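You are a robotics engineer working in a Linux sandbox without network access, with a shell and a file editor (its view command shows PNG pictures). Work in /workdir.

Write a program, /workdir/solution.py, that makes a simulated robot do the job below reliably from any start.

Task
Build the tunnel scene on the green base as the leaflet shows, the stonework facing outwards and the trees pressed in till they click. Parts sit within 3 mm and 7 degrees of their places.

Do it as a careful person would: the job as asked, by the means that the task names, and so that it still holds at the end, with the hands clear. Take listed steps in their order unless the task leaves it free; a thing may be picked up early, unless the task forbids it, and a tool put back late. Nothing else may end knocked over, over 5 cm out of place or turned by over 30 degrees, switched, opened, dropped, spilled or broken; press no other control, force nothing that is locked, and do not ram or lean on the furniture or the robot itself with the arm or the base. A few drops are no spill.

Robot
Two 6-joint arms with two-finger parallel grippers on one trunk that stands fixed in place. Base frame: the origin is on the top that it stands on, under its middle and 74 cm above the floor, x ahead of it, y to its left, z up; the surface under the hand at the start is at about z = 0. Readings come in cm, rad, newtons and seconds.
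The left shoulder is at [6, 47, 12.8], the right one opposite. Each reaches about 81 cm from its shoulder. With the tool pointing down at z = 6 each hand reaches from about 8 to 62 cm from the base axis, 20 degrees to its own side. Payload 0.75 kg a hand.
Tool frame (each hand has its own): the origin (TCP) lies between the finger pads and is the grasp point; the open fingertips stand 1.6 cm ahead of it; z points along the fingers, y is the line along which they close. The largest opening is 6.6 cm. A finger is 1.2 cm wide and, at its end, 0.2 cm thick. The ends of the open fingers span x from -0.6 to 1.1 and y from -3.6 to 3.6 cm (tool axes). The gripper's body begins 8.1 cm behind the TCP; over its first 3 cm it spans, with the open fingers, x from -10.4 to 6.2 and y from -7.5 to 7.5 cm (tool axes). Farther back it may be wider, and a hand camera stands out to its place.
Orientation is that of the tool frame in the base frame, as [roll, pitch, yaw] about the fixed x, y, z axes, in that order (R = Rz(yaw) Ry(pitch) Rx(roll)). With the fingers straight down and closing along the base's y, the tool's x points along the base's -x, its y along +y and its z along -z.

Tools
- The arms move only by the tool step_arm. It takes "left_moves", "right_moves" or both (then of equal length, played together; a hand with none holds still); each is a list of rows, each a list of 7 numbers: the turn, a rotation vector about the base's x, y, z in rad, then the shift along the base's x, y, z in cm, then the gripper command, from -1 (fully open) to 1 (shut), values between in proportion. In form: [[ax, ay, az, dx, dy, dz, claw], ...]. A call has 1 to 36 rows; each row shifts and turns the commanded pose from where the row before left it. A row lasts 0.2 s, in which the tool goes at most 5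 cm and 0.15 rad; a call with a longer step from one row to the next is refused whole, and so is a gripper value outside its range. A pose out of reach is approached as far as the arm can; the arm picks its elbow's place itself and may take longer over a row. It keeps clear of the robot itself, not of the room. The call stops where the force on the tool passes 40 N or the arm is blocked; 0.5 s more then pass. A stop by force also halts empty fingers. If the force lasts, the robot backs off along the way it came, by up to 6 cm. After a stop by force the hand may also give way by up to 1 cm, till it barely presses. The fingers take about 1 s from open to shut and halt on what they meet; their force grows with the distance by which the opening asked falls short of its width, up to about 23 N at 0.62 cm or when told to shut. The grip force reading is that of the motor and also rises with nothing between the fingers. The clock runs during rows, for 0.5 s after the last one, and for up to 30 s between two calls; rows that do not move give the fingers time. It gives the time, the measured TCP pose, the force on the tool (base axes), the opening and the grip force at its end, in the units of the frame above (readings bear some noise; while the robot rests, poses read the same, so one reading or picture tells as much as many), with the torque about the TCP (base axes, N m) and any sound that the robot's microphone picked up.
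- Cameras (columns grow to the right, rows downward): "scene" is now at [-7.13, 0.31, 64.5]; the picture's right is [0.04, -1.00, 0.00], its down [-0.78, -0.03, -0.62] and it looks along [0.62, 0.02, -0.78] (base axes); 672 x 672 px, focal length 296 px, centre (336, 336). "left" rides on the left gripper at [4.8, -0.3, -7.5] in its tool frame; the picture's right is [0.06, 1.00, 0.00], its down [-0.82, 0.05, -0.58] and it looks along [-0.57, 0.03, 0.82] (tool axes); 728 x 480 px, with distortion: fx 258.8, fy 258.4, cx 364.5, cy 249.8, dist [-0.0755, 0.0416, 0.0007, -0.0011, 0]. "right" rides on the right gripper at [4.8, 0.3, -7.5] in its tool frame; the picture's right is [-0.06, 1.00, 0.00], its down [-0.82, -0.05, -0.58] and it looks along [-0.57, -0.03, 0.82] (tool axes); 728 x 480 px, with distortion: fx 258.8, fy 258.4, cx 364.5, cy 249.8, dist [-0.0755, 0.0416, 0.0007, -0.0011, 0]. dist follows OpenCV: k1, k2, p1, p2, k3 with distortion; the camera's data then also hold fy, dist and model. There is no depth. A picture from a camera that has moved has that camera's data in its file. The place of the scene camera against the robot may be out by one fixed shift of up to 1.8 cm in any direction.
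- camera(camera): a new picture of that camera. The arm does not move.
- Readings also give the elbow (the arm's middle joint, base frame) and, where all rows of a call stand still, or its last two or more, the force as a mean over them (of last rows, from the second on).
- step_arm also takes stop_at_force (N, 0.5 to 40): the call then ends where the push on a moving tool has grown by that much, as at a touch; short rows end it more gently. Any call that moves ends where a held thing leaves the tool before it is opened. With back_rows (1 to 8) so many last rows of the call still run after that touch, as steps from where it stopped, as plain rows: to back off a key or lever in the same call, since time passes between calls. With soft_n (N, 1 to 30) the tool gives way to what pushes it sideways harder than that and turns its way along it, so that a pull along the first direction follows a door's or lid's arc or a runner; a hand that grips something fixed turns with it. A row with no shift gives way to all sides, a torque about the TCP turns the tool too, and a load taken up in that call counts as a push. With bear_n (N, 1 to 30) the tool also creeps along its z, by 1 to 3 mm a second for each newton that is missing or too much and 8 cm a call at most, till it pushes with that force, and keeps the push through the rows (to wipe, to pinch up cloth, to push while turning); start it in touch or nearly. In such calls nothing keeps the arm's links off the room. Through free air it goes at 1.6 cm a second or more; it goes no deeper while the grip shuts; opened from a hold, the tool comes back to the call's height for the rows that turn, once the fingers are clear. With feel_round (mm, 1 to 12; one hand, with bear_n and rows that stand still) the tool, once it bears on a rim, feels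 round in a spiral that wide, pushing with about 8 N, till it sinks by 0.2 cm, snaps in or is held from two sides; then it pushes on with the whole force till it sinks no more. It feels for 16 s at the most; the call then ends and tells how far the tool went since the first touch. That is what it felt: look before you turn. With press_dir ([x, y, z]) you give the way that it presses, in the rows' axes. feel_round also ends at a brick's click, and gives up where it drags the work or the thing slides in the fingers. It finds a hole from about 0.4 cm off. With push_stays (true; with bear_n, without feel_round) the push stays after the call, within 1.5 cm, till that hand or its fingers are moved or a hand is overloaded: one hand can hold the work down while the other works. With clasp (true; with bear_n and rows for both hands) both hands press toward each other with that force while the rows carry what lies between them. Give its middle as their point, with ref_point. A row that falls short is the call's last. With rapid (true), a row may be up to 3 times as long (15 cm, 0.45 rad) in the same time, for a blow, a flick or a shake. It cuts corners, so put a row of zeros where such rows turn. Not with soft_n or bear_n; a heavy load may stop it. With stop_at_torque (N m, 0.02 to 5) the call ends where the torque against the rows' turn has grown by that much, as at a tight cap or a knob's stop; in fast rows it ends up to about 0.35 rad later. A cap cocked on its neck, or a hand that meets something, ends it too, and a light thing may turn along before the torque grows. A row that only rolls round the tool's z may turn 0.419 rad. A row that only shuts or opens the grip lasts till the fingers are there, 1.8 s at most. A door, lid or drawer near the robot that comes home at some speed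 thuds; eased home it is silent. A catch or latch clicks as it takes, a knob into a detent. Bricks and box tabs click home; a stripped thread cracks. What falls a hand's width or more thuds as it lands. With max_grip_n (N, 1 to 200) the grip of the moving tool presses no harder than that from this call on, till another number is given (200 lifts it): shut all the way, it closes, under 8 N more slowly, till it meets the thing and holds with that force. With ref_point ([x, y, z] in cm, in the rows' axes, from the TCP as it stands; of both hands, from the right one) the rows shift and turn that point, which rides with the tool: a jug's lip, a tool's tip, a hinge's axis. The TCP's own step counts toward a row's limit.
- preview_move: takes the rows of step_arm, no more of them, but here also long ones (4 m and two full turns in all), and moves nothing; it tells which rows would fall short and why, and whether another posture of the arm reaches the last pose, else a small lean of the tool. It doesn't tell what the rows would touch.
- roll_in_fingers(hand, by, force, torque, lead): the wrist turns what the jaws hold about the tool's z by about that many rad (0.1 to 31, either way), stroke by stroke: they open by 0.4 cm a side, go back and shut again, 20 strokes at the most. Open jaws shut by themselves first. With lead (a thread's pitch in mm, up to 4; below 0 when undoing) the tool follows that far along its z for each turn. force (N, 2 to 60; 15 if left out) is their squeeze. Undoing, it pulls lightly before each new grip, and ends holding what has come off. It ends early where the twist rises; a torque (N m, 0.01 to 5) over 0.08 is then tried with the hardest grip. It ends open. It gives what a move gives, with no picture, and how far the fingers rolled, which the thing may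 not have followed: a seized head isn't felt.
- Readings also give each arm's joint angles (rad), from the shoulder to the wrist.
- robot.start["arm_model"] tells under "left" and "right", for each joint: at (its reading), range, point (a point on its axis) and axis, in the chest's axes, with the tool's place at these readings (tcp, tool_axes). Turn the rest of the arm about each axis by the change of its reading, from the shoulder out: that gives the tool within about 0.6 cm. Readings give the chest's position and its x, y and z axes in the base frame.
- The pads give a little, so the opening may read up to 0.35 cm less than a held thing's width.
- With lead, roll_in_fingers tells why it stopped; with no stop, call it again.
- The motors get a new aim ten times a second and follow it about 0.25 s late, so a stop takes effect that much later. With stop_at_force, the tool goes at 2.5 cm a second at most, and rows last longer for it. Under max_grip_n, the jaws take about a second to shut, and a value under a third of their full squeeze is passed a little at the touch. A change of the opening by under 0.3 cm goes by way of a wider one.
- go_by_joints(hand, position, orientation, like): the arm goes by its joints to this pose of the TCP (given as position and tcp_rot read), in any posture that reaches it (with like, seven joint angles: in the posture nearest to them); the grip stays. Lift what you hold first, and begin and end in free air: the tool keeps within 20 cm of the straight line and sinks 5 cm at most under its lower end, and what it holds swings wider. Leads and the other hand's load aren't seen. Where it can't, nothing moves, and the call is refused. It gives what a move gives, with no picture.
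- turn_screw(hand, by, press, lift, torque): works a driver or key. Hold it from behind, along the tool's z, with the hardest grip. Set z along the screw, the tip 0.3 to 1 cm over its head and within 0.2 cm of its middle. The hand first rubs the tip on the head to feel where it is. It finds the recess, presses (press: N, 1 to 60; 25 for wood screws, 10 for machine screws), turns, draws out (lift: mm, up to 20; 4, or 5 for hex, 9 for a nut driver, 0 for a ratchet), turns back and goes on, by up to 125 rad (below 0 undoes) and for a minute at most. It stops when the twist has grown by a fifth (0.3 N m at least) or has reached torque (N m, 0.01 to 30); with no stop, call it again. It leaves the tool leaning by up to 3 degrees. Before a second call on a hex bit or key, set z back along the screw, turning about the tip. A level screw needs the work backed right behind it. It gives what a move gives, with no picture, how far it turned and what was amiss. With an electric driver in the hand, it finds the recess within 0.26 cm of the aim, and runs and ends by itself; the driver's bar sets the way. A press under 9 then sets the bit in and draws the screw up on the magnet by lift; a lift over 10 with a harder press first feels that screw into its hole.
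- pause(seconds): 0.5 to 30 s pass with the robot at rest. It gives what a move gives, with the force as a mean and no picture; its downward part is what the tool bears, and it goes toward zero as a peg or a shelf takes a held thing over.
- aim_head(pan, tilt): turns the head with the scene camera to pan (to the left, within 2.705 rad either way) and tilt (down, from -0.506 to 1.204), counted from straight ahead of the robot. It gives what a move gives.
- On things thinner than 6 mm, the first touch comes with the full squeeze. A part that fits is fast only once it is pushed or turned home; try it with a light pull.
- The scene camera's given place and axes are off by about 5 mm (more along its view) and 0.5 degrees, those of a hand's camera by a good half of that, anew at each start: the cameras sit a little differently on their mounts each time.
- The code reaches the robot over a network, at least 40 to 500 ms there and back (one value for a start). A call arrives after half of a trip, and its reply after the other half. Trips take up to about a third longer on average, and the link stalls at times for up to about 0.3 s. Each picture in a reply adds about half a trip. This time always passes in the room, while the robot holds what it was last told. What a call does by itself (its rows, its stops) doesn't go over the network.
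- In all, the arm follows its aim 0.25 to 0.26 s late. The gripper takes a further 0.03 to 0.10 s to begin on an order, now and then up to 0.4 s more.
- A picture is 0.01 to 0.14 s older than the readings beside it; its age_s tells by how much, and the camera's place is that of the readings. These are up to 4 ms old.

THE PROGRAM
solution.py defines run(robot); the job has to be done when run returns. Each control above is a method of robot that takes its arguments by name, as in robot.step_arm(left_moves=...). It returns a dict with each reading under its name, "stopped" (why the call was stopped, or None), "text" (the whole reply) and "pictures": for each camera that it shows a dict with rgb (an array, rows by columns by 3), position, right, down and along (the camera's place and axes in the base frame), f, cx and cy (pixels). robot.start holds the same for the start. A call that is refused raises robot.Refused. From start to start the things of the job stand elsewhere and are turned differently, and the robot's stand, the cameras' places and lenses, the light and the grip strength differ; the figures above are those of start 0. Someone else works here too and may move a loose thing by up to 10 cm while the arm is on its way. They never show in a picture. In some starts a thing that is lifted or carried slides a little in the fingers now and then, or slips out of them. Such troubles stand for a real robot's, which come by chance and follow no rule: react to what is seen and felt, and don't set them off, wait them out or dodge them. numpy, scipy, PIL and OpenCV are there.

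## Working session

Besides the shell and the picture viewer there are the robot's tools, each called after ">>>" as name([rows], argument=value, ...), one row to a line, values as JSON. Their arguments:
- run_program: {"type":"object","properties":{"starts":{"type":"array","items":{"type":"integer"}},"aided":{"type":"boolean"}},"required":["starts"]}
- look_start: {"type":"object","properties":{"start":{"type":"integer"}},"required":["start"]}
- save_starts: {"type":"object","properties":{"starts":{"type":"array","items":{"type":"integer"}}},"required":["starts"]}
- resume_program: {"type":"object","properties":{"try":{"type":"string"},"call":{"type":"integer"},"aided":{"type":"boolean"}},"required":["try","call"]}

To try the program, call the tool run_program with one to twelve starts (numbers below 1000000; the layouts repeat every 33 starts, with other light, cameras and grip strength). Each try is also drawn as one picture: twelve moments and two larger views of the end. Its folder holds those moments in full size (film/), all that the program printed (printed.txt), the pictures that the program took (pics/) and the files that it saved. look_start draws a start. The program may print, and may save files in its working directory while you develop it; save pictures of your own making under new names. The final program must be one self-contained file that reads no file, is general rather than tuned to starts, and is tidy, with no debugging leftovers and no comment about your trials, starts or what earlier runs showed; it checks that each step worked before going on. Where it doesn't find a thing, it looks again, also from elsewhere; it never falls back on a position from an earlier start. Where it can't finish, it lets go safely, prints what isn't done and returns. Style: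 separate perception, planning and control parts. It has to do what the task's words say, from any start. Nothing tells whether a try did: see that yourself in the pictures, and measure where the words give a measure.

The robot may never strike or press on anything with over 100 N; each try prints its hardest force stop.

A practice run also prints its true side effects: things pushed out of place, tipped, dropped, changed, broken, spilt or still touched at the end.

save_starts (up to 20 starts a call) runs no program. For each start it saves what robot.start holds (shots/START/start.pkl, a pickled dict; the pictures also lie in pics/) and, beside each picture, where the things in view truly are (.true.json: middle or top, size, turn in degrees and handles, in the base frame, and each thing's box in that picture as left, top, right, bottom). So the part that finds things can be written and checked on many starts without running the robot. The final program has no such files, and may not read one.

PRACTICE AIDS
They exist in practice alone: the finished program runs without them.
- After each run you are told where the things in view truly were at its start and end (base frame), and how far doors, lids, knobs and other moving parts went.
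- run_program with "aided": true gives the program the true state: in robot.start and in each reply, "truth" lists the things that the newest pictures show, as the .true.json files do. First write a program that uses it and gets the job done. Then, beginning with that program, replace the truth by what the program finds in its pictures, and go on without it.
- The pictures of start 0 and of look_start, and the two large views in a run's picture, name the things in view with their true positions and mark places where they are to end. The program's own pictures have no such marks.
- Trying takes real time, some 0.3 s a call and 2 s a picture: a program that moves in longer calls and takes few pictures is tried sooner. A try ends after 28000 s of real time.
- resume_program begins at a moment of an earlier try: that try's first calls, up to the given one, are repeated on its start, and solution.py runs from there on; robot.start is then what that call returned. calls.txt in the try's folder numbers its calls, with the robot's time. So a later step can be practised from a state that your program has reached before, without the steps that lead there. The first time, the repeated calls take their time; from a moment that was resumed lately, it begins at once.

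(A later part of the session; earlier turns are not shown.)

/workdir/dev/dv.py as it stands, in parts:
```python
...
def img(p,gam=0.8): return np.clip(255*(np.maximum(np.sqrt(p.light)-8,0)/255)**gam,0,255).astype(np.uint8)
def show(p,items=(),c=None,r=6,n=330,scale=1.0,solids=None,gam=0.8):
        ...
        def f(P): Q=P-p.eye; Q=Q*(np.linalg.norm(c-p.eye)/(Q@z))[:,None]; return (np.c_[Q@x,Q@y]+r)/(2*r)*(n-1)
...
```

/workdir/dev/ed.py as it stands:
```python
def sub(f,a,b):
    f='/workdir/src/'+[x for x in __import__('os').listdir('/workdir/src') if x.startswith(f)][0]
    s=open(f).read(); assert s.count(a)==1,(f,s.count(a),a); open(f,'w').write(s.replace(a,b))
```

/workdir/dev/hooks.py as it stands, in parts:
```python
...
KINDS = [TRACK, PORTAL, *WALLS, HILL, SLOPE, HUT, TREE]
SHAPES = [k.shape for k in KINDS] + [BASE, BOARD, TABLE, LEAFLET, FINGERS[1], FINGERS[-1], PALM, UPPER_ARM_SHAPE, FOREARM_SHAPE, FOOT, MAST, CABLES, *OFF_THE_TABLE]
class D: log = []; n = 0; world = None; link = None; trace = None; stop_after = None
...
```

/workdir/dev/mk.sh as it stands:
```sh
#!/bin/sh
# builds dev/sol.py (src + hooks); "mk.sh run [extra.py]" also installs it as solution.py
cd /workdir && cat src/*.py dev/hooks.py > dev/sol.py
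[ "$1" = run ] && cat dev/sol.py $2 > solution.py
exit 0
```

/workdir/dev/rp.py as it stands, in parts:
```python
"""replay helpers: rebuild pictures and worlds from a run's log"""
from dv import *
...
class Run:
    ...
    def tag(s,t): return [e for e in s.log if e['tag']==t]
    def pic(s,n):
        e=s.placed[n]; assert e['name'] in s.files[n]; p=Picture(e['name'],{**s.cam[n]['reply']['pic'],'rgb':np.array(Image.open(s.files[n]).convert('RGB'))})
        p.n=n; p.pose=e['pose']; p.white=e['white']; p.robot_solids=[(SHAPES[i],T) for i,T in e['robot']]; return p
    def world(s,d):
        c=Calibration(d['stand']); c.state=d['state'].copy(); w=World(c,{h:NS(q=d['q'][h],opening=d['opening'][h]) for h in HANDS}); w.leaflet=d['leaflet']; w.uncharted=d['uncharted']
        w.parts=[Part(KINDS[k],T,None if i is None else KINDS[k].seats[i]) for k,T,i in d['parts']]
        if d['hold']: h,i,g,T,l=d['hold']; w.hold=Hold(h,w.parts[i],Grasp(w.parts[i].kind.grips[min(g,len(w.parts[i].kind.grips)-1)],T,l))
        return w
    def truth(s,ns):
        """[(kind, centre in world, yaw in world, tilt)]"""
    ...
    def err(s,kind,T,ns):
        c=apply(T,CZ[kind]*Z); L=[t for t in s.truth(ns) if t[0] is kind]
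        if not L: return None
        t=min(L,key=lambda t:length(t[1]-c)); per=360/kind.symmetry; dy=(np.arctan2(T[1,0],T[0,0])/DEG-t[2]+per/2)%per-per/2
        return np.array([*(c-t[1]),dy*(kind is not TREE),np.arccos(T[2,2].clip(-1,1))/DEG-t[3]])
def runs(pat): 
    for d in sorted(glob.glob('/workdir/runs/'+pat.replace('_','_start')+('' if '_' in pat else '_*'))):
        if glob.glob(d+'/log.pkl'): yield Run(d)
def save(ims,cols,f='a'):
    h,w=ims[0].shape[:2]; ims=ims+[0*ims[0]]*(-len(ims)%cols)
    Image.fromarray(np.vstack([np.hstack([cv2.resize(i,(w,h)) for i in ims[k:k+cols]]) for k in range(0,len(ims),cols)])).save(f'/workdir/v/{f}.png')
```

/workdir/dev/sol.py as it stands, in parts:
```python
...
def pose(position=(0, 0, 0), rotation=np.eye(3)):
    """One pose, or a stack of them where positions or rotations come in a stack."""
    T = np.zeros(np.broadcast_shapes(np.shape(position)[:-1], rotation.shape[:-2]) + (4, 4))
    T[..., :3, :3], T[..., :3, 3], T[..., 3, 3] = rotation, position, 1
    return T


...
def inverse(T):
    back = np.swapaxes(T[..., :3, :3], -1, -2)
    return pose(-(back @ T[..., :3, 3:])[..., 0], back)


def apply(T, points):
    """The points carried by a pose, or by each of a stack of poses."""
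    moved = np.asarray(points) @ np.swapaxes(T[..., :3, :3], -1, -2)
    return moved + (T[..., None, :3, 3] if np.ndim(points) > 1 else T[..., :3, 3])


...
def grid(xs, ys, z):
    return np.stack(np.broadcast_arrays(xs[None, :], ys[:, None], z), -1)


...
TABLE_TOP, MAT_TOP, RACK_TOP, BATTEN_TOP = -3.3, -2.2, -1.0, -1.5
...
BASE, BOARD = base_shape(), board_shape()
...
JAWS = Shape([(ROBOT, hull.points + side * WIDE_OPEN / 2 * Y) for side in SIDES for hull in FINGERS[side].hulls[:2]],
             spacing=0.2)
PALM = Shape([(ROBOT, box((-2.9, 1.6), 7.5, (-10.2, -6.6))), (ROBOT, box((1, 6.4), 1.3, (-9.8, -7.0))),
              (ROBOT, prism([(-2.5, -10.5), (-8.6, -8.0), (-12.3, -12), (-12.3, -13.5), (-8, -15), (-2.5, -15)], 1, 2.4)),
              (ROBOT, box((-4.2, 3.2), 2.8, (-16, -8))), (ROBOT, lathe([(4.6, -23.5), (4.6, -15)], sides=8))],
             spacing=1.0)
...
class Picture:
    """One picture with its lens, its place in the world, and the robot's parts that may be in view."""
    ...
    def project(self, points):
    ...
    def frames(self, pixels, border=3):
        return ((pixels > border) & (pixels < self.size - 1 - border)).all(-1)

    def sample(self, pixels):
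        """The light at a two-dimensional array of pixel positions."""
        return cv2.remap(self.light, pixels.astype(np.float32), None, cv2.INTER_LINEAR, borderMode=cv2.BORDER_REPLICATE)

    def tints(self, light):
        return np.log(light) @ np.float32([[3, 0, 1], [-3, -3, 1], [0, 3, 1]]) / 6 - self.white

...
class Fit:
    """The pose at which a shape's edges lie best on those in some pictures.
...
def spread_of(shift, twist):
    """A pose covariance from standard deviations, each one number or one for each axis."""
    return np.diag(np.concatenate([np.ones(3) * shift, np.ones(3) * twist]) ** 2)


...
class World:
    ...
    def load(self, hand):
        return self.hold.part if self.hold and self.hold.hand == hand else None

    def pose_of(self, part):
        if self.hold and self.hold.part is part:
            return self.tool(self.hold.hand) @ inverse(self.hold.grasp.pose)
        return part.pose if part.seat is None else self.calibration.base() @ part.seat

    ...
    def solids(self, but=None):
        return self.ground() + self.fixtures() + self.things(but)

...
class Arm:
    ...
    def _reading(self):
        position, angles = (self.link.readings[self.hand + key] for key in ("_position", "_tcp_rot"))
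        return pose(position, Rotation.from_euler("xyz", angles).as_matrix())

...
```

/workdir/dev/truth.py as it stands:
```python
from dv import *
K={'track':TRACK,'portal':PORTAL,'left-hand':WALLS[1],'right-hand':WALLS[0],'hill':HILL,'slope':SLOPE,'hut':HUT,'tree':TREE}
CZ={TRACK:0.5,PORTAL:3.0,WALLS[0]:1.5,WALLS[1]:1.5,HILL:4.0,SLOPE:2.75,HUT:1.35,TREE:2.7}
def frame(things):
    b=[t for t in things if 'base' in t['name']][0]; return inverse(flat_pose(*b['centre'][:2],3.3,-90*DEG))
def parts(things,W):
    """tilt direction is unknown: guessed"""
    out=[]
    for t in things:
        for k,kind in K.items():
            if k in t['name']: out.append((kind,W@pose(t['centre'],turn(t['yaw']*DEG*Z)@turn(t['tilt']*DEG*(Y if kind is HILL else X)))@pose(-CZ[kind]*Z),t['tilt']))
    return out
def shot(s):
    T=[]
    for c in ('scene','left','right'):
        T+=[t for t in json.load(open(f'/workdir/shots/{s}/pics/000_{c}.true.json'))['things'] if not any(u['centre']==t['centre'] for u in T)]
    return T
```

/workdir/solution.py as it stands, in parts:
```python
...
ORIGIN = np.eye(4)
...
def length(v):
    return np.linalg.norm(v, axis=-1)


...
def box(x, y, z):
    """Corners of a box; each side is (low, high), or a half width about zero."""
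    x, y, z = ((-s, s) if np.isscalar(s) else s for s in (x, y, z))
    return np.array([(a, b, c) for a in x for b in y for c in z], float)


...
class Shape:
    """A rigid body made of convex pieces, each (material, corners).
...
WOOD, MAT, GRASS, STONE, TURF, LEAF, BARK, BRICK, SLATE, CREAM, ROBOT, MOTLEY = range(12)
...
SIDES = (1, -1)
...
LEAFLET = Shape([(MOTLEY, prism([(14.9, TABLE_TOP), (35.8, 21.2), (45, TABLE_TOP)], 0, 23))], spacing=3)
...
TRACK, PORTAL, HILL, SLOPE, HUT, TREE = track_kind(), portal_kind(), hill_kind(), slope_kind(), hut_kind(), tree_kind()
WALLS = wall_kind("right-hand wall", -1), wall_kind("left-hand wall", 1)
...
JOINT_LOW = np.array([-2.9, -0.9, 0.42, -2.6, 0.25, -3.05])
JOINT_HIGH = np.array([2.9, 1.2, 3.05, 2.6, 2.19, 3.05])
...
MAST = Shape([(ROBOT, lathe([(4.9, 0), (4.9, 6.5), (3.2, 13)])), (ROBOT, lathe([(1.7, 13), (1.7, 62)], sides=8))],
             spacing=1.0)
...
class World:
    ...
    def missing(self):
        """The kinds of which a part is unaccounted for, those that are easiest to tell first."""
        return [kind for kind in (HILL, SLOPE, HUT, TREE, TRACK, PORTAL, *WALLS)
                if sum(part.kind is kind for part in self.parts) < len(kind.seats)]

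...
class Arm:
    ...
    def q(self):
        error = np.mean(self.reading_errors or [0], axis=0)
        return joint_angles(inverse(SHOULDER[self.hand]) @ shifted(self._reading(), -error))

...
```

```bash
cd /workdir; sed -n 1,50p runs/011_start2/trace.txt | cut -c1-150
```

```text
    5       pic 2 scene [  4.15 -36.47  62.76] [('base', 0.76, 436), ('board', 0.49, 463)]
   11       pic 3 left [-15.79  -3.98  18.02] [('jaws', 0.87, 140), ('base', 0.8, 720), ('board', 0.38, 132)]
   15       pic 4 left [-5.04  9.72 19.95] [('jaws', 0.94, 140), ('base', 0.83, 748), ('board', 0.49, 315)]
   18       pic 5 left [-2.86  4.37 19.16] [('jaws', 0.97, 140), ('base', 0.83, 736), ('board', 0.43, 178)]
   22       pic 6 left [-20.15  -5.78  16.29] [('base', 0.82, 678), ('board', 0.33, 140)]
   27       pic 7 left [ -3.51 -14.46  17.53] [('base', 0.77, 818), ('board', 0.45, 28)]
   34       pic 8 right [ 15.31 -10.29  18.39] [('jaws', 0.89, 147), ('base', 0.8, 746), ('board', 0.41, 164)]
   41       pic 9 right [13.22 15.   20.62] [('jaws', 0.89, 148), ('base', 0.8, 759), ('board', 0.58, 344)]
   45       pic 10 right [ 2.52  1.42 20.4 ] [('jaws', 0.91, 148), ('base', 0.83, 689), ('board', 0.49, 152)]
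   50       pic 11 right [ 11.34 -13.41  16.67] [('base', 0.81, 765), ('board', 0.46, 64)]
   55       pic 12 right [19.78  3.89 16.38] [('base', 0.79, 682), ('board', 0.51, 136)]
   60       pic 13 scene [  4.18 -36.46  62.77] [('base', 0.75, 436), ('board', 0.48, 465)]
   64       pic 14 right [46.37 21.09 18.85] [('base', 0.0, 0), ('board', 0.0, 0)]
   64    !! None stopped in row 4 (right hand): the force on the tool passed its limit at 42 N (the readings are from after the stop); the commanded p
   66 SETBACK stopped in row 4 (right hand): the force on the tool passed its limit at 42 N (the readings are from after the stop); the commanded pose
   70       pic 15 scene [  4.17 -36.46  62.77] [('base', 0.75, 436), ('board', 0.48, 465)]
   74       pic 16 right [44.32 21.45 20.6 ] [('base', 0.0, 0), ('board', 0.0, 0)]
   74    !! None stopped in row 3 (right hand): the force on the tool passed its limit at 46 N (the readings are from after the stop); the commanded p
   76 SETBACK stopped in row 3 (right hand): the force on the tool passed its limit at 46 N (the readings are from after the stop); the commanded pose
   79       pic 17 scene [  4.16 -36.46  62.78] [('base', 0.76, 436), ('board', 0.48, 465)]
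   79    !! None stopped in row 10 (right hand): the force on the tool passed its limit at 40 N (the readings are from after the stop); the commanded 
   83 SETBACK stopped in row 10 (right hand): the force on the tool passed its limit at 40 N (the readings are from after the stop); the commanded pos
   86       pic 18 scene [  4.16 -36.46  62.78] [('base', 0.75, 436), ('board', 0.48, 465)]
   86    !! None stopped in row 11 (right hand): the force on the tool passed its limit at 51 N (the readings are from after the stop); the commanded 
   90 SETBACK stopped in row 11 (right hand): the force on the tool passed its limit at 51 N (the readings are from after the stop); the commanded pos
   93       pic 19 scene [  4.15 -36.46  62.78] [('base', 0.75, 436), ('board', 0.49, 465)]
   97       pic 20 right [45.93 19.57 19.11] [('base', 0.0, 0), ('board', 0.0, 0)]
  101       pic 21 right [60.38 26.01 20.48] [('base', 0.0, 0), ('board', 0.0, 0)]
  101 discover [48.57 35.73 -0.9 ] [20, 21, 19]
  111       pic 22 left [-36.36  21.96  17.46] [('base', 0.0, 0), ('board', 0.0, 0)]
  111    !! None stopped in row 6 (left hand): the force on the tool passed its limit at 46 N (the readings are from after the stop); the commanded po
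  113 SETBACK stopped in row 6 (left hand): the force on the tool passed its limit at 46 N (the readings are from after the stop); the commanded pose 
  117       pic 23 scene [  4.15 -36.46  62.78] [('base', 0.76, 436), ('board', 0.48, 465)]
  117    !! None stopped in row 10 (right hand): the force on the tool passed its limit at 45 N (the readings are from after the stop); the commanded 
  120 SETBACK stopped in row 10 (right hand): the force on the tool passed its limit at 45 N (the readings are from after the stop); the commanded pos
  124       pic 24 scene [  4.15 -36.46  62.78] [('base', 0.75, 436), ('board', 0.48, 465)]
  124    !! None stopped in row 10 (right hand): the force on the tool passed its limit at 40 N (the readings are from after the stop); the commanded 
  127 SETBACK stopped in row 10 (right hand): the force on the tool passed its limit at 40 N (the readings are from after the stop); the commanded pos
  130       pic 25 scene [  4.14 -36.46  62.78] [('base', 0.75, 436), ('board', 0.48, 465)]
  135       pic 26 right [45.23 21.4  16.98] [('base', 0.0, 0), ('board', 0.0, 0)]
  135    !! None stopped in row 20 (right hand): the force on the tool passed its limit at 45 N (the readings are from after the stop); the commanded 
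  140 SETBACK stopped in row 20 (right hand): the force on the tool passed its limit at 45 N (the readings are from after the stop); the commanded pos
  145       pic 27 scene [  4.14 -36.46  62.78] [('base', 0.76, 436), ('board', 0.48, 465)]
  149       pic 28 right [45.57 26.56 20.95] [('base', 0.0, 0), ('board', 0.0, 0)]
  149    !! None stopped in row 10 (right hand): the force on the tool passed its limit at 41 N (the readings are from after the stop); the commanded 
  152 SETBACK stopped in row 10 (right hand): the force on the tool passed its limit at 41 N (the readings are from after the stop); the commanded pos
  157       pic 29 scene [  4.14 -36.46  62.78] [('base', 0.75, 436), ('board', 0.48, 465)]
  161       pic 30 right [45.86 20.35 19.96] [('base', 0.0, 0), ('board', 0.0, 0)]
  161    !! None stopped in row 5 (right hand): the force on the tool passed its limit at 40 N (the readings are from after the stop); the commanded p
  163 SETBACK stopped in row 5 (right hand): the force on the tool passed its limit at 40 N (the readings are from after the stop); the commanded pose
```

```bash
cd /workdir/dev && cat > t31.py <<'E'
from rp import *
from truth import shot
ims=[]
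for s in range(24):
    d=pickle.load(open(f'/workdir/shots/{s}/start.pkl','rb')); p=Picture('scene',d['pictures']['scene'])
    xs=np.arange(90,-20,-.8); ys=np.arange(88,-88,-.8); G=np.stack(np.broadcast_arrays(xs[:,None],ys[None,:],0.),-1)
    o=cv2.remap(img(p),p.project(G.reshape(-1,3)).reshape(len(xs),-1,2).astype(np.float32),None,cv2.INTER_LINEAR)
    for x in (50,60,70): o[int((90-x)/.8),::4]=(255,0,0)
    for y in (-68,68): o[::4,int((88-y)/.8)]=(255,0,0)
    b=[t for t in shot(s) if 'base' in t['name']][0]['centre']; cv2.putText(o,'%d: %.0f'%(s,b[0]),(3,130),0,.45,(255,255,0),1); ims.append(o)
save(ims,6)
R=Run('011_2')
for e in R.tag('call'):
    if e['reply'].get('stopped'): h='left' if 'left' in e['reply']['stopped'] else 'right'; r=e['reply']; T=pose(r[h+'_position'],Rotation.from_euler('xyz',r[h+'_tcp_rot']).as_matrix()); print(h,T[:3,3],apply(T,PALM.corners).max(0)[0].round(1),apply(T,JAWS.corners).max(0)[0].round(1))
E
python t31.py
```

```text
right [ 56.03 -40.76  17.26] 67.2 59.0
right [ 57.06 -42.17  17.92] 66.9 58.3
right [ 57.44 -40.69  22.34] 67.4 61.2
right [ 58.33 -46.49  22.73] 66.8 63.4
left [58.27 44.57 16.33] 65.9 59.5
right [ 56.   -44.36  20.52] 66.9 57.7
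right [ 56.77 -44.11  21.87] 67.1 60.4
right [ 61.22 -40.56  16.25] 65.9 65.3
right [ 60.01 -39.23  17.41] 66.1 65.2
right [ 56.43 -44.39  17.56] 67.1 59.7
left [55.84 43.79 22.53] 65.9 57.5
right [ 57.28 -43.5   21.79] 67.1 59.7
right [ 55.58 -45.14  22.7 ] 67.1 59.5
right [ 61.35 -44.76  17.84] 65.8 65.6
```

View /workdir/v/a.png

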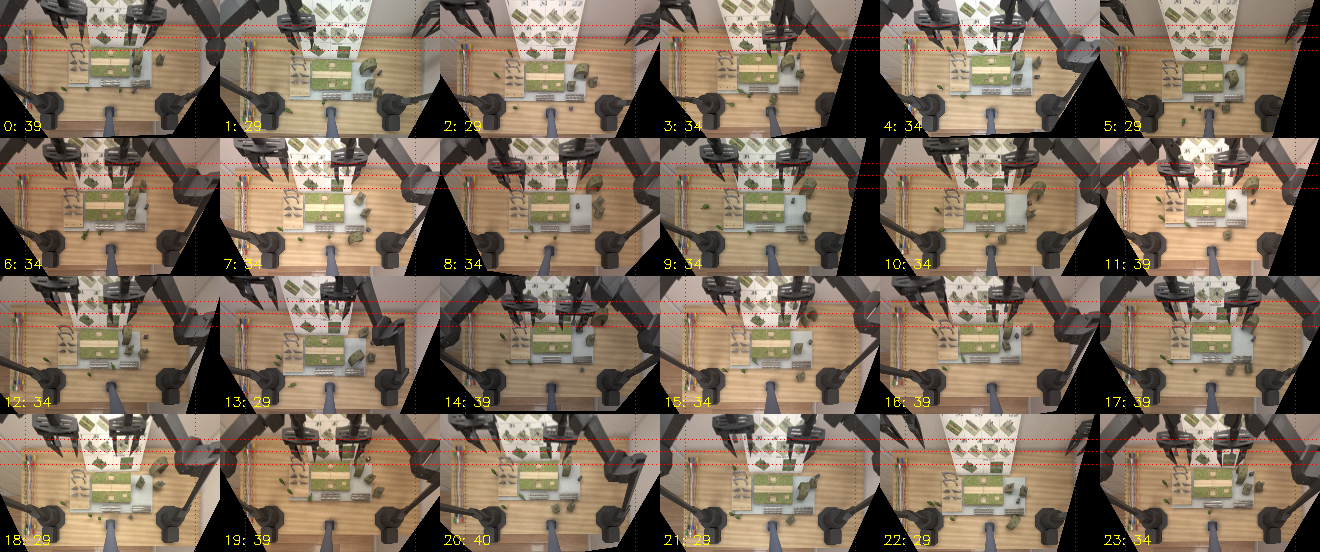

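```bash
cd /workdir/dev && cat > t32.py <<'E'
from rp import *
from truth import shot
out=[]
for s in range(40):
    d=pickle.load(open(f'/workdir/shots/{s}/start.pkl','rb')); p=Picture('scene',d['pictures']['scene'])
    W=frame(shot(s)); B=inverse(W); f=Fit(BASE,[p],[],B,spread_of(1.2,.01),(14,8,5,3,2)); p.pose=B@inverse(f.pose)@p.pose
    def edge(P,ax):
        px=p.project(P.reshape(-1,3)).reshape(*P.shape[:2],2); t=p.tints(p.sample(px)); w=t[...,0]-t[...,1]; g=(w[:,:-4]-w[:,4:])*p.frames(px)[:,4:]*(t[:,4:,2]>-1.)
        g=np.clip(g,0,.15).mean(0); return P[0,g.argmax()+2,ax]
    far=edge(np.stack(np.broadcast_arrays(np.arange(55,75,.25)[None],np.r_[-60:-30,35:55][:,None]*1.,0.),-1),0)
    right=edge(np.stack(np.broadcast_arrays(np.arange(25,60.)[:,None],np.arange(-58,-80,-.25)[None],0.),-1),1)
    out.append((far,right))
print(np.array(out).T)
E
python t32.py; cd ..; grep -n "plan\|SETB" runs/011_start10/trace.txt | cut -c1-150 | head -24
```

```text
[[ 72.75  63.25  63.25  68.25  68.5   63.    67.5   68.5   68.5   67.25  68.25  73.75  68.    63.25  60.75  67.75  73.25  73.    63.5   73.    73.75  63.5   63.25  68.75  73.25  68.5
   74.25  73.25  68.    63.25  63.25  73.25  68.    73.25  63.    63.75  68.5   68.75  63.5   66.75]
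 [-72.75 -73.   -68.   -59.5  -60.5  -67.75 -67.5  -68.5  -73.   -62.75 -68.25 -64.75 -63.   -68.   -73.25 -73.   -64.5  -73.   -74.   -73.   -61.   -73.75 -67.75 -73.25 -61.   -65.
  -69.25 -73.75 -68.   -73.   -73.   -67.75 -73.25 -73.25 -72.5  -68.   -63.   -73.25 -68.25 -68.25]]
58:  182 plan track [-7.45  0.  ] ('left', 0, 'from', array([  0.01, -15.94,  -1.57]), 'to', array([-7.44,  0.02, -0.29]), 'tilt 0', 'call', 72)
83:  263 plan track [7.45 0.  ] ('right', 0, 'from', array([ 24.04, -15.87,  -1.5 ]), 'to', array([ 7.46,  0.03, -0.29]), 'tilt 0', 'call', 110)
108:  325 plan portal [3.4 0. ] ('left', 0, 'from', array([-24.5 ,   3.93,  -1.08]), 'to', array([3.41, 0.02, 0.01]), 'tilt 7', 'call', 145)
128:  384 SETBACK the portal hasn't gone in
129:  386 plan portal [3.4 0. ] ('left', 0, 'from', array([-24.5 ,   3.92,  -1.07]), 'to', array([3.41, 0.01, 0.01]), 'tilt 8', 'call', 182)
148:  428 plan portal [-3.4  0. ] ('left', 0, 'from', array([-24.5 ,   8.89,  -1.07]), 'to', array([-3.39,  0.01,  0.01]), 'tilt 0', 'call', 208)
172:  484 SETBACK the portal doesn't sit right
174:  493 plan portal [-3.4  0. ] ('left', 6, 'from', array([-3.27,  0.02, -0.05]), 'to', array([-3.38,  0.01,  0.01]), 'tilt 53', 'call', 247)
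198:  544 SETBACK the portal doesn't sit right
200:  554 plan portal [-3.4  0. ] ('left', 6, 'from', array([-3.29,  0.04, -0.03]), 'to', array([-3.39,  0.01,  0.01]), 'tilt 53', 'call', 284)
225:  612 plan right-hand wall [3.4  7.58] ('left', 0, 'from', array([-20.48,  -6.05,  -1.06]), 'to', array([3.4 , 7.6 , 0.01]), 'tilt 7', 'call', 319
250:  674 plan left-hand wall [-3.4   7.58] ('left', 0, 'from', array([-28.55,  -1.1 ,  -1.08]), 'to', array([-3.4 ,  7.6 ,  0.01]), 'tilt 0', 'call',
275:  746 plan right-hand wall [-3.4  -7.58] ('left', 0, 'from', array([-20.49,  -1.08,  -1.09]), 'to', array([-3.39, -7.56,  0.02]), 'tilt 0', 'call'
300:  812 plan left-hand wall [ 3.4  -7.58] ('left', 0, 'from', array([-28.53,  -6.09,  -1.06]), 'to', array([ 3.42, -7.56,  0.02]), 'tilt 0', 'call',
320:  858 SETBACK the left-hand wall hasn't gone in
321:  861 plan left-hand wall [ 3.4  -7.58] ('left', 0, 'from', array([-28.51,  -6.1 ,  -1.05]), 'to', array([ 3.42, -7.56,  0.02]), 'tilt 4', 'call',
335:  886 SETBACK the left-hand wall hasn't gone in
336:  889 plan left-hand wall [ 3.4  -7.58] ('left', 0, 'from', array([-28.51,  -6.1 ,  -1.05]), 'to', array([ 3.42, -7.56,  0.02]), 'tilt 4', 'call',
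350:  917 SETBACK the left-hand wall hasn't gone in
351:  920 plan left-hand wall [ 3.4  -7.58] ('left', 0, 'from', array([-28.51,  -6.1 ,  -1.05]), 'to', array([ 3.42, -7.56,  0.03]), 'tilt 4', 'call',
365:  951 SETBACK the left-hand wall hasn't gone in
366:  954 plan left-hand wall [ 3.4  -7.58] ('left', 0, 'from', array([-28.51,  -6.1 ,  -1.05]), 'to', array([ 3.42, -7.56,  0.03]), 'tilt 4', 'call',
380:  985 SETBACK the left-hand wall hasn't gone in
381:  988 plan left-hand wall [ 3.4  -7.58] ('left', 0, 'from', array([-28.51,  -6.1 ,  -1.05]), 'to', array([ 3.42, -7.56,  0.03]), 'tilt 4', 'call',
```

```bash
cd /workdir/dev && python - <<'E'
from rp import *
from truth import shot
ims=[]
for s in (0,2,12,36,14,9):
    d=pickle.load(open(f'/workdir/shots/{s}/start.pkl','rb')); p=Picture('scene',d['pictures']['scene'])
    W=frame(shot(s)); B=inverse(W); f=Fit(BASE,[p],[],B,spread_of(1.2,.01),(14,8,5,3,2)); p.pose=inverse(f.pose)@p.pose
    G=grid(np.arange(-88,88,.4),np.arange(50,-60,-.4),TABLE_TOP)
    o=cv2.remap(img(p),p.project(G.reshape(-1,3)).reshape(len(G),-1,2).astype(np.float32),None,cv2.INTER_LINEAR)
    for y in (34,-44): o[int((50-y)/.4),::4]=(255,0,0)
    for x in (-72,-56,72): o[::4,int((88+x)/.4)]=(255,0,0)
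    cv2.putText(o,'%d: %s'%(s,B[:2,3]),(3,260),0,.45,(255,255,0),1); ims.append(o)
save(ims,3)
P=np.array([apply(frame(shot(s)),t['centre']) for s in range(33) for t in shot(s) if any(k in t['name'] for k in K)]); print(P.min(0),P.max(0))
E
cd ..; sed -n 300,335p runs/011_start10/trace.txt | cut -c1-170
```

```text
[-52.3 -35.1  -2.1] [39.4 20.5  2.6]
  812 plan left-hand wall [ 3.4  -7.58] ('left', 0, 'from', array([-28.53,  -6.09,  -1.06]), 'to', array([ 3.42, -7.56,  0.02]), 'tilt 0', 'call', 433)
  814       grip left 2.1 2.15
  818       pic 130 left [-32.74  -6.65  12.66] [('base', 0.72, 172), ('board', 0.61, 149)]
  818    measure left-hand wall [130] agr 0.96 sup 0.94 spill 0.00 pat 0.00 ext 60 [ 0.02 -0.01  0.02  0.1   0.17 -0.04]
  821       trim 2 [-0.04 -0.   -0.06  0.22  0.04  0.19]
  826       trim 2 [-0.05  0.03 -0.06  0.02  0.14 -0.04]
  828       grip left 0 0.43
  841       pic 131 left [  3.79 -12.75  13.46] [('base', 0.76, 431), ('board', 0.57, 58)]
  841       pic 132 right [24.27 -3.28  9.55] [('base', 0.69, 374), ('board', 0.63, 82)]
  841    measure left-hand wall [131, 132] agr 0.84 sup 0.69 spill 0.01 pat 0.98 ext 104 [-0.15  0.01 -0.18 -0.38  3.82  2.55]
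  846       trim 2 [ 0.05 -0.02  0.18  0.25 -0.56 -0.  ]
  851       lower True 3 [-0.03 -0.01  0.02] [0.9, -1.4, -2.0]
  851       pic 133 left [  3.11 -11.9   12.06] [('base', 0.8, 392), ('board', 0.58, 56)]
  851       pic 134 right [24.29 -3.3   9.58] [('base', 0.66, 345), ('board', 0.67, 101)]
  851    measure left-hand wall [133, 134] agr 0.80 sup 0.73 spill 0.02 pat 0.99 ext 113 [ 0.05 -0.02 -0.01  0.4   0.07  0.33]
  851       trim 0 [-0.    0.01 -0.02 -0.43 -0.18 -0.37]
  858       lower False 2 [-0.1   0.07  0.55] [-2.3, 6.5, 4.0]
  858       pic 135 left [  2.86 -11.77  11.37] [('base', 0.8, 400), ('board', 0.58, 53)]
  858       pic 136 right [24.3  -3.32  9.6 ] [('base', 0.68, 335), ('board', 0.66, 98)]
  858    measure left-hand wall [135, 136] agr 0.75 sup 0.80 spill 0.01 pat 0.92 ext 101 [-0.03 -0.02  0.    0.17 -0.11 -0.22]
  858 SETBACK the left-hand wall hasn't gone in
  861 plan left-hand wall [ 3.4  -7.58] ('left', 0, 'from', array([-28.51,  -6.1 ,  -1.05]), 'to', array([ 3.42, -7.56,  0.02]), 'tilt 4', 'call', 460)
  872       pic 137 left [  3.07 -12.73  13.4 ] [('base', 0.76, 394), ('board', 0.58, 59)]
  872       pic 138 right [23.39 -4.55 10.65] [('base', 0.71, 315), ('board', 0.68, 113)]
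  872    measure left-hand wall [137, 138] agr 0.81 sup 0.67 spill 0.03 pat 0.91 ext 115 [ 0.02  0.03 -0.   -0.64  0.06 -0.05]
  874       trim 1 [-0.04  0.01  0.02  0.58 -0.32 -0.01]
  880       lower True 3 [0.04 0.01 0.13] [1.3, -2.3, 0.0]
  880       pic 139 left [  3.09 -11.9   12.17] [('base', 0.8, 406), ('board', 0.57, 50)]
  880       pic 140 right [23.42 -4.53 10.67] [('base', 0.67, 298), ('board', 0.69, 117)]
  880    measure left-hand wall [139, 140] agr 0.81 sup 0.76 spill 0.01 pat 0.99 ext 116 [-0.01 -0.03 -0.    0.49 -0.13 -0.18]
  880       trim 0 [-0.03  0.01 -0.13 -0.48  0.16  0.2 ]
  886       lower False 2 [0.17 0.02 0.7 ] [0.1, -1.7, 4.8]
  886       pic 141 left [  3.13 -11.77  11.55] [('base', 0.8, 394), ('board', 0.53, 49)]
  886       pic 142 right [23.44 -4.52 10.69] [('base', 0.67, 289), ('board', 0.7, 116)]
  886    measure left-hand wall [141, 142] agr 0.82 sup 0.79 spill 0.01 pat 0.80 ext 103 [-0.02  0.03  0.02  0.24  0.06 -0.12]
  886 SETBACK the left-hand wall hasn't gone in
```

View /workdir/v/a.png

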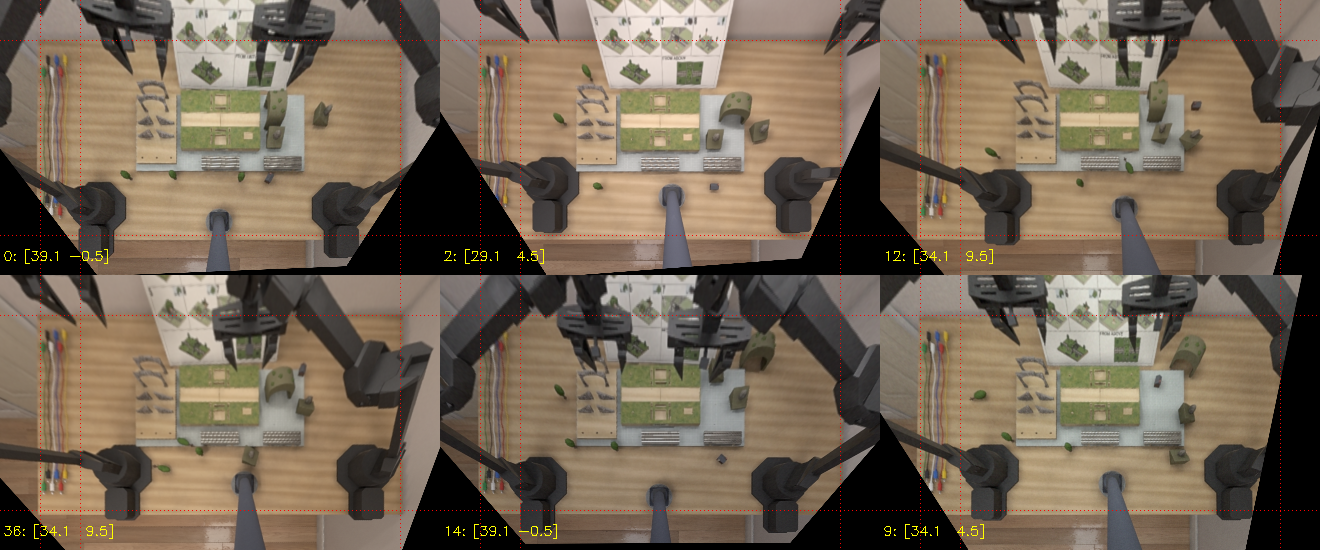

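```bash
cd /workdir/dev
python - <<'E'
from ed import sub
sub('c','''CABLES = Shape([(MOTLEY, box((-15, 75), (59, 74), (0, 2)))], spacing=100)
OFF_THE_TABLE = [Shape([(MOTLEY, box(x, y, (0, 60)))], spacing=100)
                 for x, y in (((-15, 80), (-80, -68)), ((-15, 80), (68, 80)), ((70, 80), 80))]
''','')
sub('c','''    leaning_out = -np.sin(q[..., 1] - margin) * abs(np.sin(q[..., 0]))
    return ((q > JOINT_LOW + margin) & (q < JOINT_HIGH - margin)).all(-1) & (leaning_out < 0.47)''','''    leaning = np.maximum(np.sin(margin - q[..., 1]), 0) * np.sin(q[..., 0])
    return ((q > JOINT_LOW + margin) & (q < JOINT_HIGH - margin)).all(-1) & (-0.55 < leaning) & (leaning < 0.34)''')
sub('b','''TABLE = Shape([(WOOD, box(90, 90, (TABLE_TOP - 10, TABLE_TOP)))], spacing=100)
''','''TABLE = Shape([(WOOD, box(72, (-45, 33), (TABLE_TOP - 10, TABLE_TOP)))], spacing=100)
CABLES = Shape([(MOTLEY, box((-73, -59.5), (-40, 31), (TABLE_TOP, TABLE_TOP + 2)))], spacing=100)
ROOM_WALLS = [Shape([(MOTLEY, box(x, y, (-10, 60)))], spacing=100)
              for x, y in (((-90, -73), 60), ((71.5, 90), 60), (90, (33, 50)))]
''')
sub('e','''        stand = self.calibration.stand
        return ([(LEAFLET, self.leaflet)] + [(shape, stand) for shape in (MAST, CABLES, *OFF_THE_TABLE)]
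''','''        return ([(LEAFLET, self.leaflet), (MAST, self.calibration.stand)]
                + [(shape, ORIGIN) for shape in (CABLES, *ROOM_WALLS)]
''')
sub('e','''
    def on_table(self, place):
        x, y, _ = apply(inverse(self.calibration.stand), place)
        return -6 < x < 66 and abs(y) < 62
''','')
sub('h','if world.on_table(spot) and all(','if all(')
sub('h','''    SWEEP = ((35, 25), (35, -25), (15, 20), (15, -20), (35, 0), (40, 48), (40, -48), (3, 22), (3, -22), (55, 30), (55, -30))''',
'''    SWEEP = [(0, 8, 0), (0, -12, 0)] + [(x * side, y, -2) for x, y in ((22, 8), (20, -14), (42, 10), (18, -32), (45, -10))
                                        for side in SIDES]''')
sub('h','''        for x, y in self.SWEEP:
            if not self.world.missing():
                break
            place = apply(self.world.calibration.stand, (x, y, 2))
''','''        for place in np.array(self.SWEEP, float):
            if not self.world.missing():
                break
''')
E
sed -i 's/OFF_THE_TABLE/ROOM_WALLS/' hooks.py; ./mk.sh
cat > an1.py <<'E'
"""measurement errors against truth"""
from rp import *
np.set_printoptions(precision=2,floatmode='fixed',sign=' ')
from collections import defaultdict
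E=defaultdict(list)
for R in [r for a in sys.argv[1:] for r in runs(a)]:
    for e in R.tag('measure'):
        kind=KINDS[e['world']['parts'][e['part']][0]]; s=e['result']
        if not s: continue
        er=R.err(kind,s['pose'],e['pics'])
        if er is None: continue
        stage='held' if e['world']['hold'] else 'pre' if len(e['pics'])==1 else 'post'
        E[kind.name[-5:],stage].append([*er,s['agreement'],s['support']])
        if length(er[:3])>.25 or abs(er[3:]).max()>3.5: print(R.name,e['pics'],kind.name,stage,er,'%.2f %.2f'%(s['agreement'],s['support']))
for k in sorted(E): a=np.array(E[k]); print('%6s %4s %3d'%(*k,len(a)),'med',np.median(a[:,:5],0),'sd',a[:,:5].std(0),'min',a[:,5:].min(0))
E
python an1.py 011; python - <<'E'
from rp import *
R=Run('011_10')
for e in R.tag('measure'):
    if e['pics'][0]>130 and e['pics'][0]<170:
        t=R.truth(e['pics']); print(e['pics'],[(x[1].round(2),x[2],x[3]) for x in t if x[0] is WALLS[1] and x[1][0]>0 or x[0] is PORTAL and x[1][0]>0])
E
```

```text
011_10 [131, 132] left-hand wall held [-0.05 -0.02 -0.05  2.55  3.84] 0.84 0.69
011_10 [133, 134] left-hand wall held [-0.01  0.01 -0.01  2.44 -3.58] 0.80 0.73
011_10 [139, 140] left-hand wall held [ 0.01  0.00 -0.00  1.86 -3.52] 0.81 0.76
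011_10 [145, 146] left-hand wall held [ 0.02 -0.05  0.01  1.94 -3.91] 0.78 0.81
011_10 [149, 150] left-hand wall held [-0.07 -0.02  0.06  2.66 -3.75] 0.86 0.61
011_10 [157, 158] left-hand wall held [-0.03 -0.07 -0.06  1.90 -3.74] 0.86 0.81
011_10 [159, 160] left-hand wall held [-0.03 -0.06 -0.06  2.07 -3.66] 0.80 0.78
011_10 [163, 164] left-hand wall held [-0.03 -0.04  0.03  2.63 -3.60] 0.79 0.73
011_10 [165, 166] left-hand wall held [-0.08 -0.06 -0.04  2.09 -4.02] 0.82 0.79
011_10 [175, 176] left-hand wall held [-0.12 -0.06 -0.01  2.95 -3.53] 0.81 0.71
011_10 [181, 182] left-hand wall held [-0.10 -0.01 -0.03  2.26 -3.61] 0.80 0.80
011_10 [185, 186] left-hand wall held [-0.09 -0.08  0.02  2.82 -3.79] 0.78 0.65
011_10 [191, 192] left-hand wall held [-0.04 -0.05  0.05  2.19 -3.72] 0.79 0.52
011_10 [193, 194] left-hand wall held [-0.03 -0.01  0.02  2.15 -3.72] 0.79 0.65
011_10 [195, 196] left-hand wall held [-0.04 -0.01 -0.03  2.69 -3.62] 0.83 0.70
011_10 [197, 198] left-hand wall held [-0.10 -0.08 -0.04  1.92 -3.67] 0.83 0.66
011_10 [199, 200] left-hand wall held [-0.12 -0.07  0.02  2.37 -3.80] 0.81 0.67
011_10 [205, 206] left-hand wall held [-0.04  0.01 -0.08  2.00 -3.75] 0.82 0.76
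011_10 [209, 210] left-hand wall held [-0.11 -0.03 -0.01  2.12 -3.96] 0.83 0.68
011_10 [211, 212] left-hand wall held [-0.11 -0.00 -0.06  1.90 -3.70] 0.80 0.79
011_15 [146] hill pre [ -0.07   0.03  -0.02 -14.12  -0.36] 0.62 0.39
011_15 [147, 148] hill held [-0.06  0.03  0.02 47.10 -0.01] 0.49 0.58
011_15 [149, 150] hill held [-0.05  0.05 -0.03 27.70  0.05] 0.54 0.59
011_15 [151, 152] hill held [  0.00   0.01   0.05 -16.76  -0.31] 0.56 0.59
011_15 [153, 154] hill post [   0.02   -0.00    0.00 -152.72   -0.22] 0.60 0.65
  wall held  78 med [-0.03 -0.02 -0.02  1.90 -2.62] sd [ 0.04  0.04  0.04  1.01  1.85] min [ 0.67  0.52]
  wall post   7 med [ 0.02 -0.01 -0.05  0.01  0.71] sd [ 0.04  0.04  0.04  0.59  1.11] min [ 0.76  0.86]
  wall  pre   8 med [-0.00 -0.02 -0.07 -0.20  0.81] sd [ 0.02  0.02  0.05  0.62  0.22] min [ 0.85  0.90]
  hill held  10 med [-0.02  0.03  0.03  0.21  0.06] sd [  0.03   0.03   0.03  17.09   0.25] min [ 0.49  0.58]
  hill post   3 med [ 0.02  0.05  0.00 -0.22  0.27] sd [  0.02   0.03   0.00  71.95   0.26] min [ 0.59  0.65]
  hill  pre   3 med [ 0.01  0.03 -0.02  0.14  0.07] sd [ 0.05  0.03  0.00  7.46  0.33] min [ 0.62  0.39]
   hut held   3 med [ 0.02  0.00  0.02  0.00 -0.49] sd [ 0.01  0.03  0.03  0.14  0.46] min [ 0.78  0.77]
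   hut post   1 med [-0.04  0.01 -0.03  0.01  0.68] sd [ 0.00  0.00  0.00  0.00  0.00] min [ 0.80  0.84]
   hut  pre   1 med [ 0.03  0.04  0.02  0.24  0.62] sd [ 0.00  0.00  0.00  0.00  0.00] min [ 0.94  0.92]
 ortal held  24 med [ 0.02  0.01 -0.03  0.08  0.22] sd [ 0.04  0.04  0.03  0.14  0.54] min [ 0.64  0.28]
 ortal post   6 med [ 0.03  0.01 -0.05 -0.01  0.26] sd [ 0.05  0.02  0.03  0.17  0.61] min [ 0.66  0.53]
 ortal  pre   6 med [-0.02  0.00 -0.05  0.01  0.25] sd [ 0.04  0.02  0.01  0.21  0.48] min [ 0.63  0.80]
 slope held   8 med [ 0.00  0.03  0.01  0.06  0.06] sd [ 0.04  0.04  0.04  0.59  0.66] min [ 0.68  0.71]
 slope post   2 med [ 0.03  0.05 -0.07 -0.01  1.26] sd [ 0.01  0.03  0.01  0.12  0.66] min [ 0.73  0.89]
 slope  pre   2 med [ 0.01  0.00  0.02  0.17  0.33] sd [ 0.03  0.01  0.01  0.22  0.05] min [ 0.81  0.92]
 track held  12 med [ 0.03  0.00 -0.02  0.06 -0.41] sd [ 0.03  0.03  0.02  0.14  0.58] min [ 0.67  0.90]
 track post   4 med [ 0.03  0.03 -0.04  0.04  0.23] sd [ 0.06  0.02  0.04  0.15  0.60] min [ 0.84  0.95]
 track  pre   4 med [ 0.02  0.02 -0.03  0.02  0.56] sd [ 0.01  0.01  0.04  0.03  0.12] min [ 0.88  0.95]
  tree held  12 med [ 0.00  0.02  0.02  0.00  0.14] sd [ 0.03  0.04  0.04  0.00  0.41] min [ 0.69  0.65]
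  tree post   4 med [ 0.03  0.04  0.04  0.00  0.24] sd [ 0.03  0.03  0.01  0.00  0.24] min [ 0.83  0.84]
  tree  pre   4 med [-0.02 -0.03  0.07  0.00  0.42] sd [ 0.05  0.02  0.14  0.00  0.45] min [ 0.82  0.81]
[131, 132] [(array([3.4, 0. , 3. ]), 90.0, 0), (array([ 3.4, -8.5,  4.2]), 90.0, 0)]
[133, 134] [(array([3.4, 0. , 3. ]), 90.0, 0), (array([ 3.5, -7.6,  2.8]), 88.0, 4)]
[135, 136] [(array([3.4, 0. , 3. ]), 90.0, 0), (array([ 3.3, -7.5,  2.1]), 88.0, 3)]
[137, 138] [(array([3.4, 0. , 3. ]), 90.0, 0), (array([ 3.5, -8.5,  4.1]), 87.0, 3)]
[139, 140] [(array([3.4, 0. , 3. ]), 90.0, 0), (array([ 3.5, -7.6,  2.9]), 88.0, 4)]
[141, 142] [(array([3.4, 0. , 3. ]), 90.0, 0), (array([ 3.6, -7.5,  2.3]), 88.0, 4)]
[143, 144] [(array([3.4, 0. , 3. ]), 90.0, 0), (array([ 3.5, -8.5,  4.1]), 87.0, 4)]
[145, 146] [(array([3.4, 0. , 3. ]), 90.0, 0), (array([ 3.4, -7.5,  2.9]), 88.0, 4)]
[147, 148] [(array([3.4, 0. , 3. ]), 90.0, 0), (array([ 3.4, -7.5,  2.1]), 88.0, 3)]
[149, 150] [(array([3.4, 0. , 3. ]), 90.0, 0), (array([ 3.6, -8.3,  4. ]), 87.0, 4)]
[151, 152] [(array([3.4, 0.1, 3. ]), 90.0, 0), (array([ 3.4, -7.5,  2.9]), 88.0, 3)]
[153, 154] [(array([3.4, 0.1, 3. ]), 90.0, 0), (array([ 3.4, -7.5,  2.1]), 88.0, 3)]
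[155, 156] [(array([3.4, 0.1, 3. ]), 90.0, 0), (array([ 3.3, -8.5,  4.1]), 87.0, 3)]
[157, 158] [(array([3.4, 0.1, 3. ]), 90.0, 0), (array([ 3.6, -7.5,  2.9]), 88.0, 4)]
[159, 160] [(array([3.4, 0.1, 3. ]), 90.0, 0), (array([ 3.5, -7.5,  2.3]), 88.0, 4)]
[161, 162] [(array([3.4, 0.1, 3. ]), 90.0, 0), (array([ 3.5, -8.5,  4.2]), 88.0, 4)]
[163, 164] [(array([3.4, 0.1, 3. ]), 90.0, 0), (array([ 3.4, -7.6,  3. ]), 87.0, 4)]
[165, 166] [(array([3.4, 0.1, 3. ]), 90.0, 0), (array([ 3.7, -7.5,  2.3]), 88.0, 5)]
[167, 168] [(array([3.4, 0.1, 3. ]), 90.0, 0), (array([ 3.5, -8.6,  4.1]), 88.0, 4)]
[169, 170] [(array([3.4, 0.1, 3. ]), 90.0, 0), (array([ 3.4, -7.6,  2.8]), 88.0, 3)]
```

```bash
cd /workdir/dev && cat > v1.py <<'E'
"""v1.py run pic [pic...]: fitted outline in the measure that used that picture"""
from rp import *
R=Run(sys.argv[1]); ims=[]
for n in map(int,sys.argv[2:]):
    e=[e for e in R.tag('measure') if n in e['pics']][0]; w=R.world(e['world']); part=w.parts[e['part']]; sh=part.kind.shape; T=e['result']['pose'] if e['result'] else w.pose_of(part)
    for k in e['pics']:
        p=R.pic(k); ims+=[show(p,it,apply(T,sh.middle),sh.radius*1.15,330,solids=w.solids(but=part),gam=.65) for it in ([],[(sh,T)])]
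save(ims,4)
E
python v1.py 011_10 131 133 130
```

```text
(no output)
```

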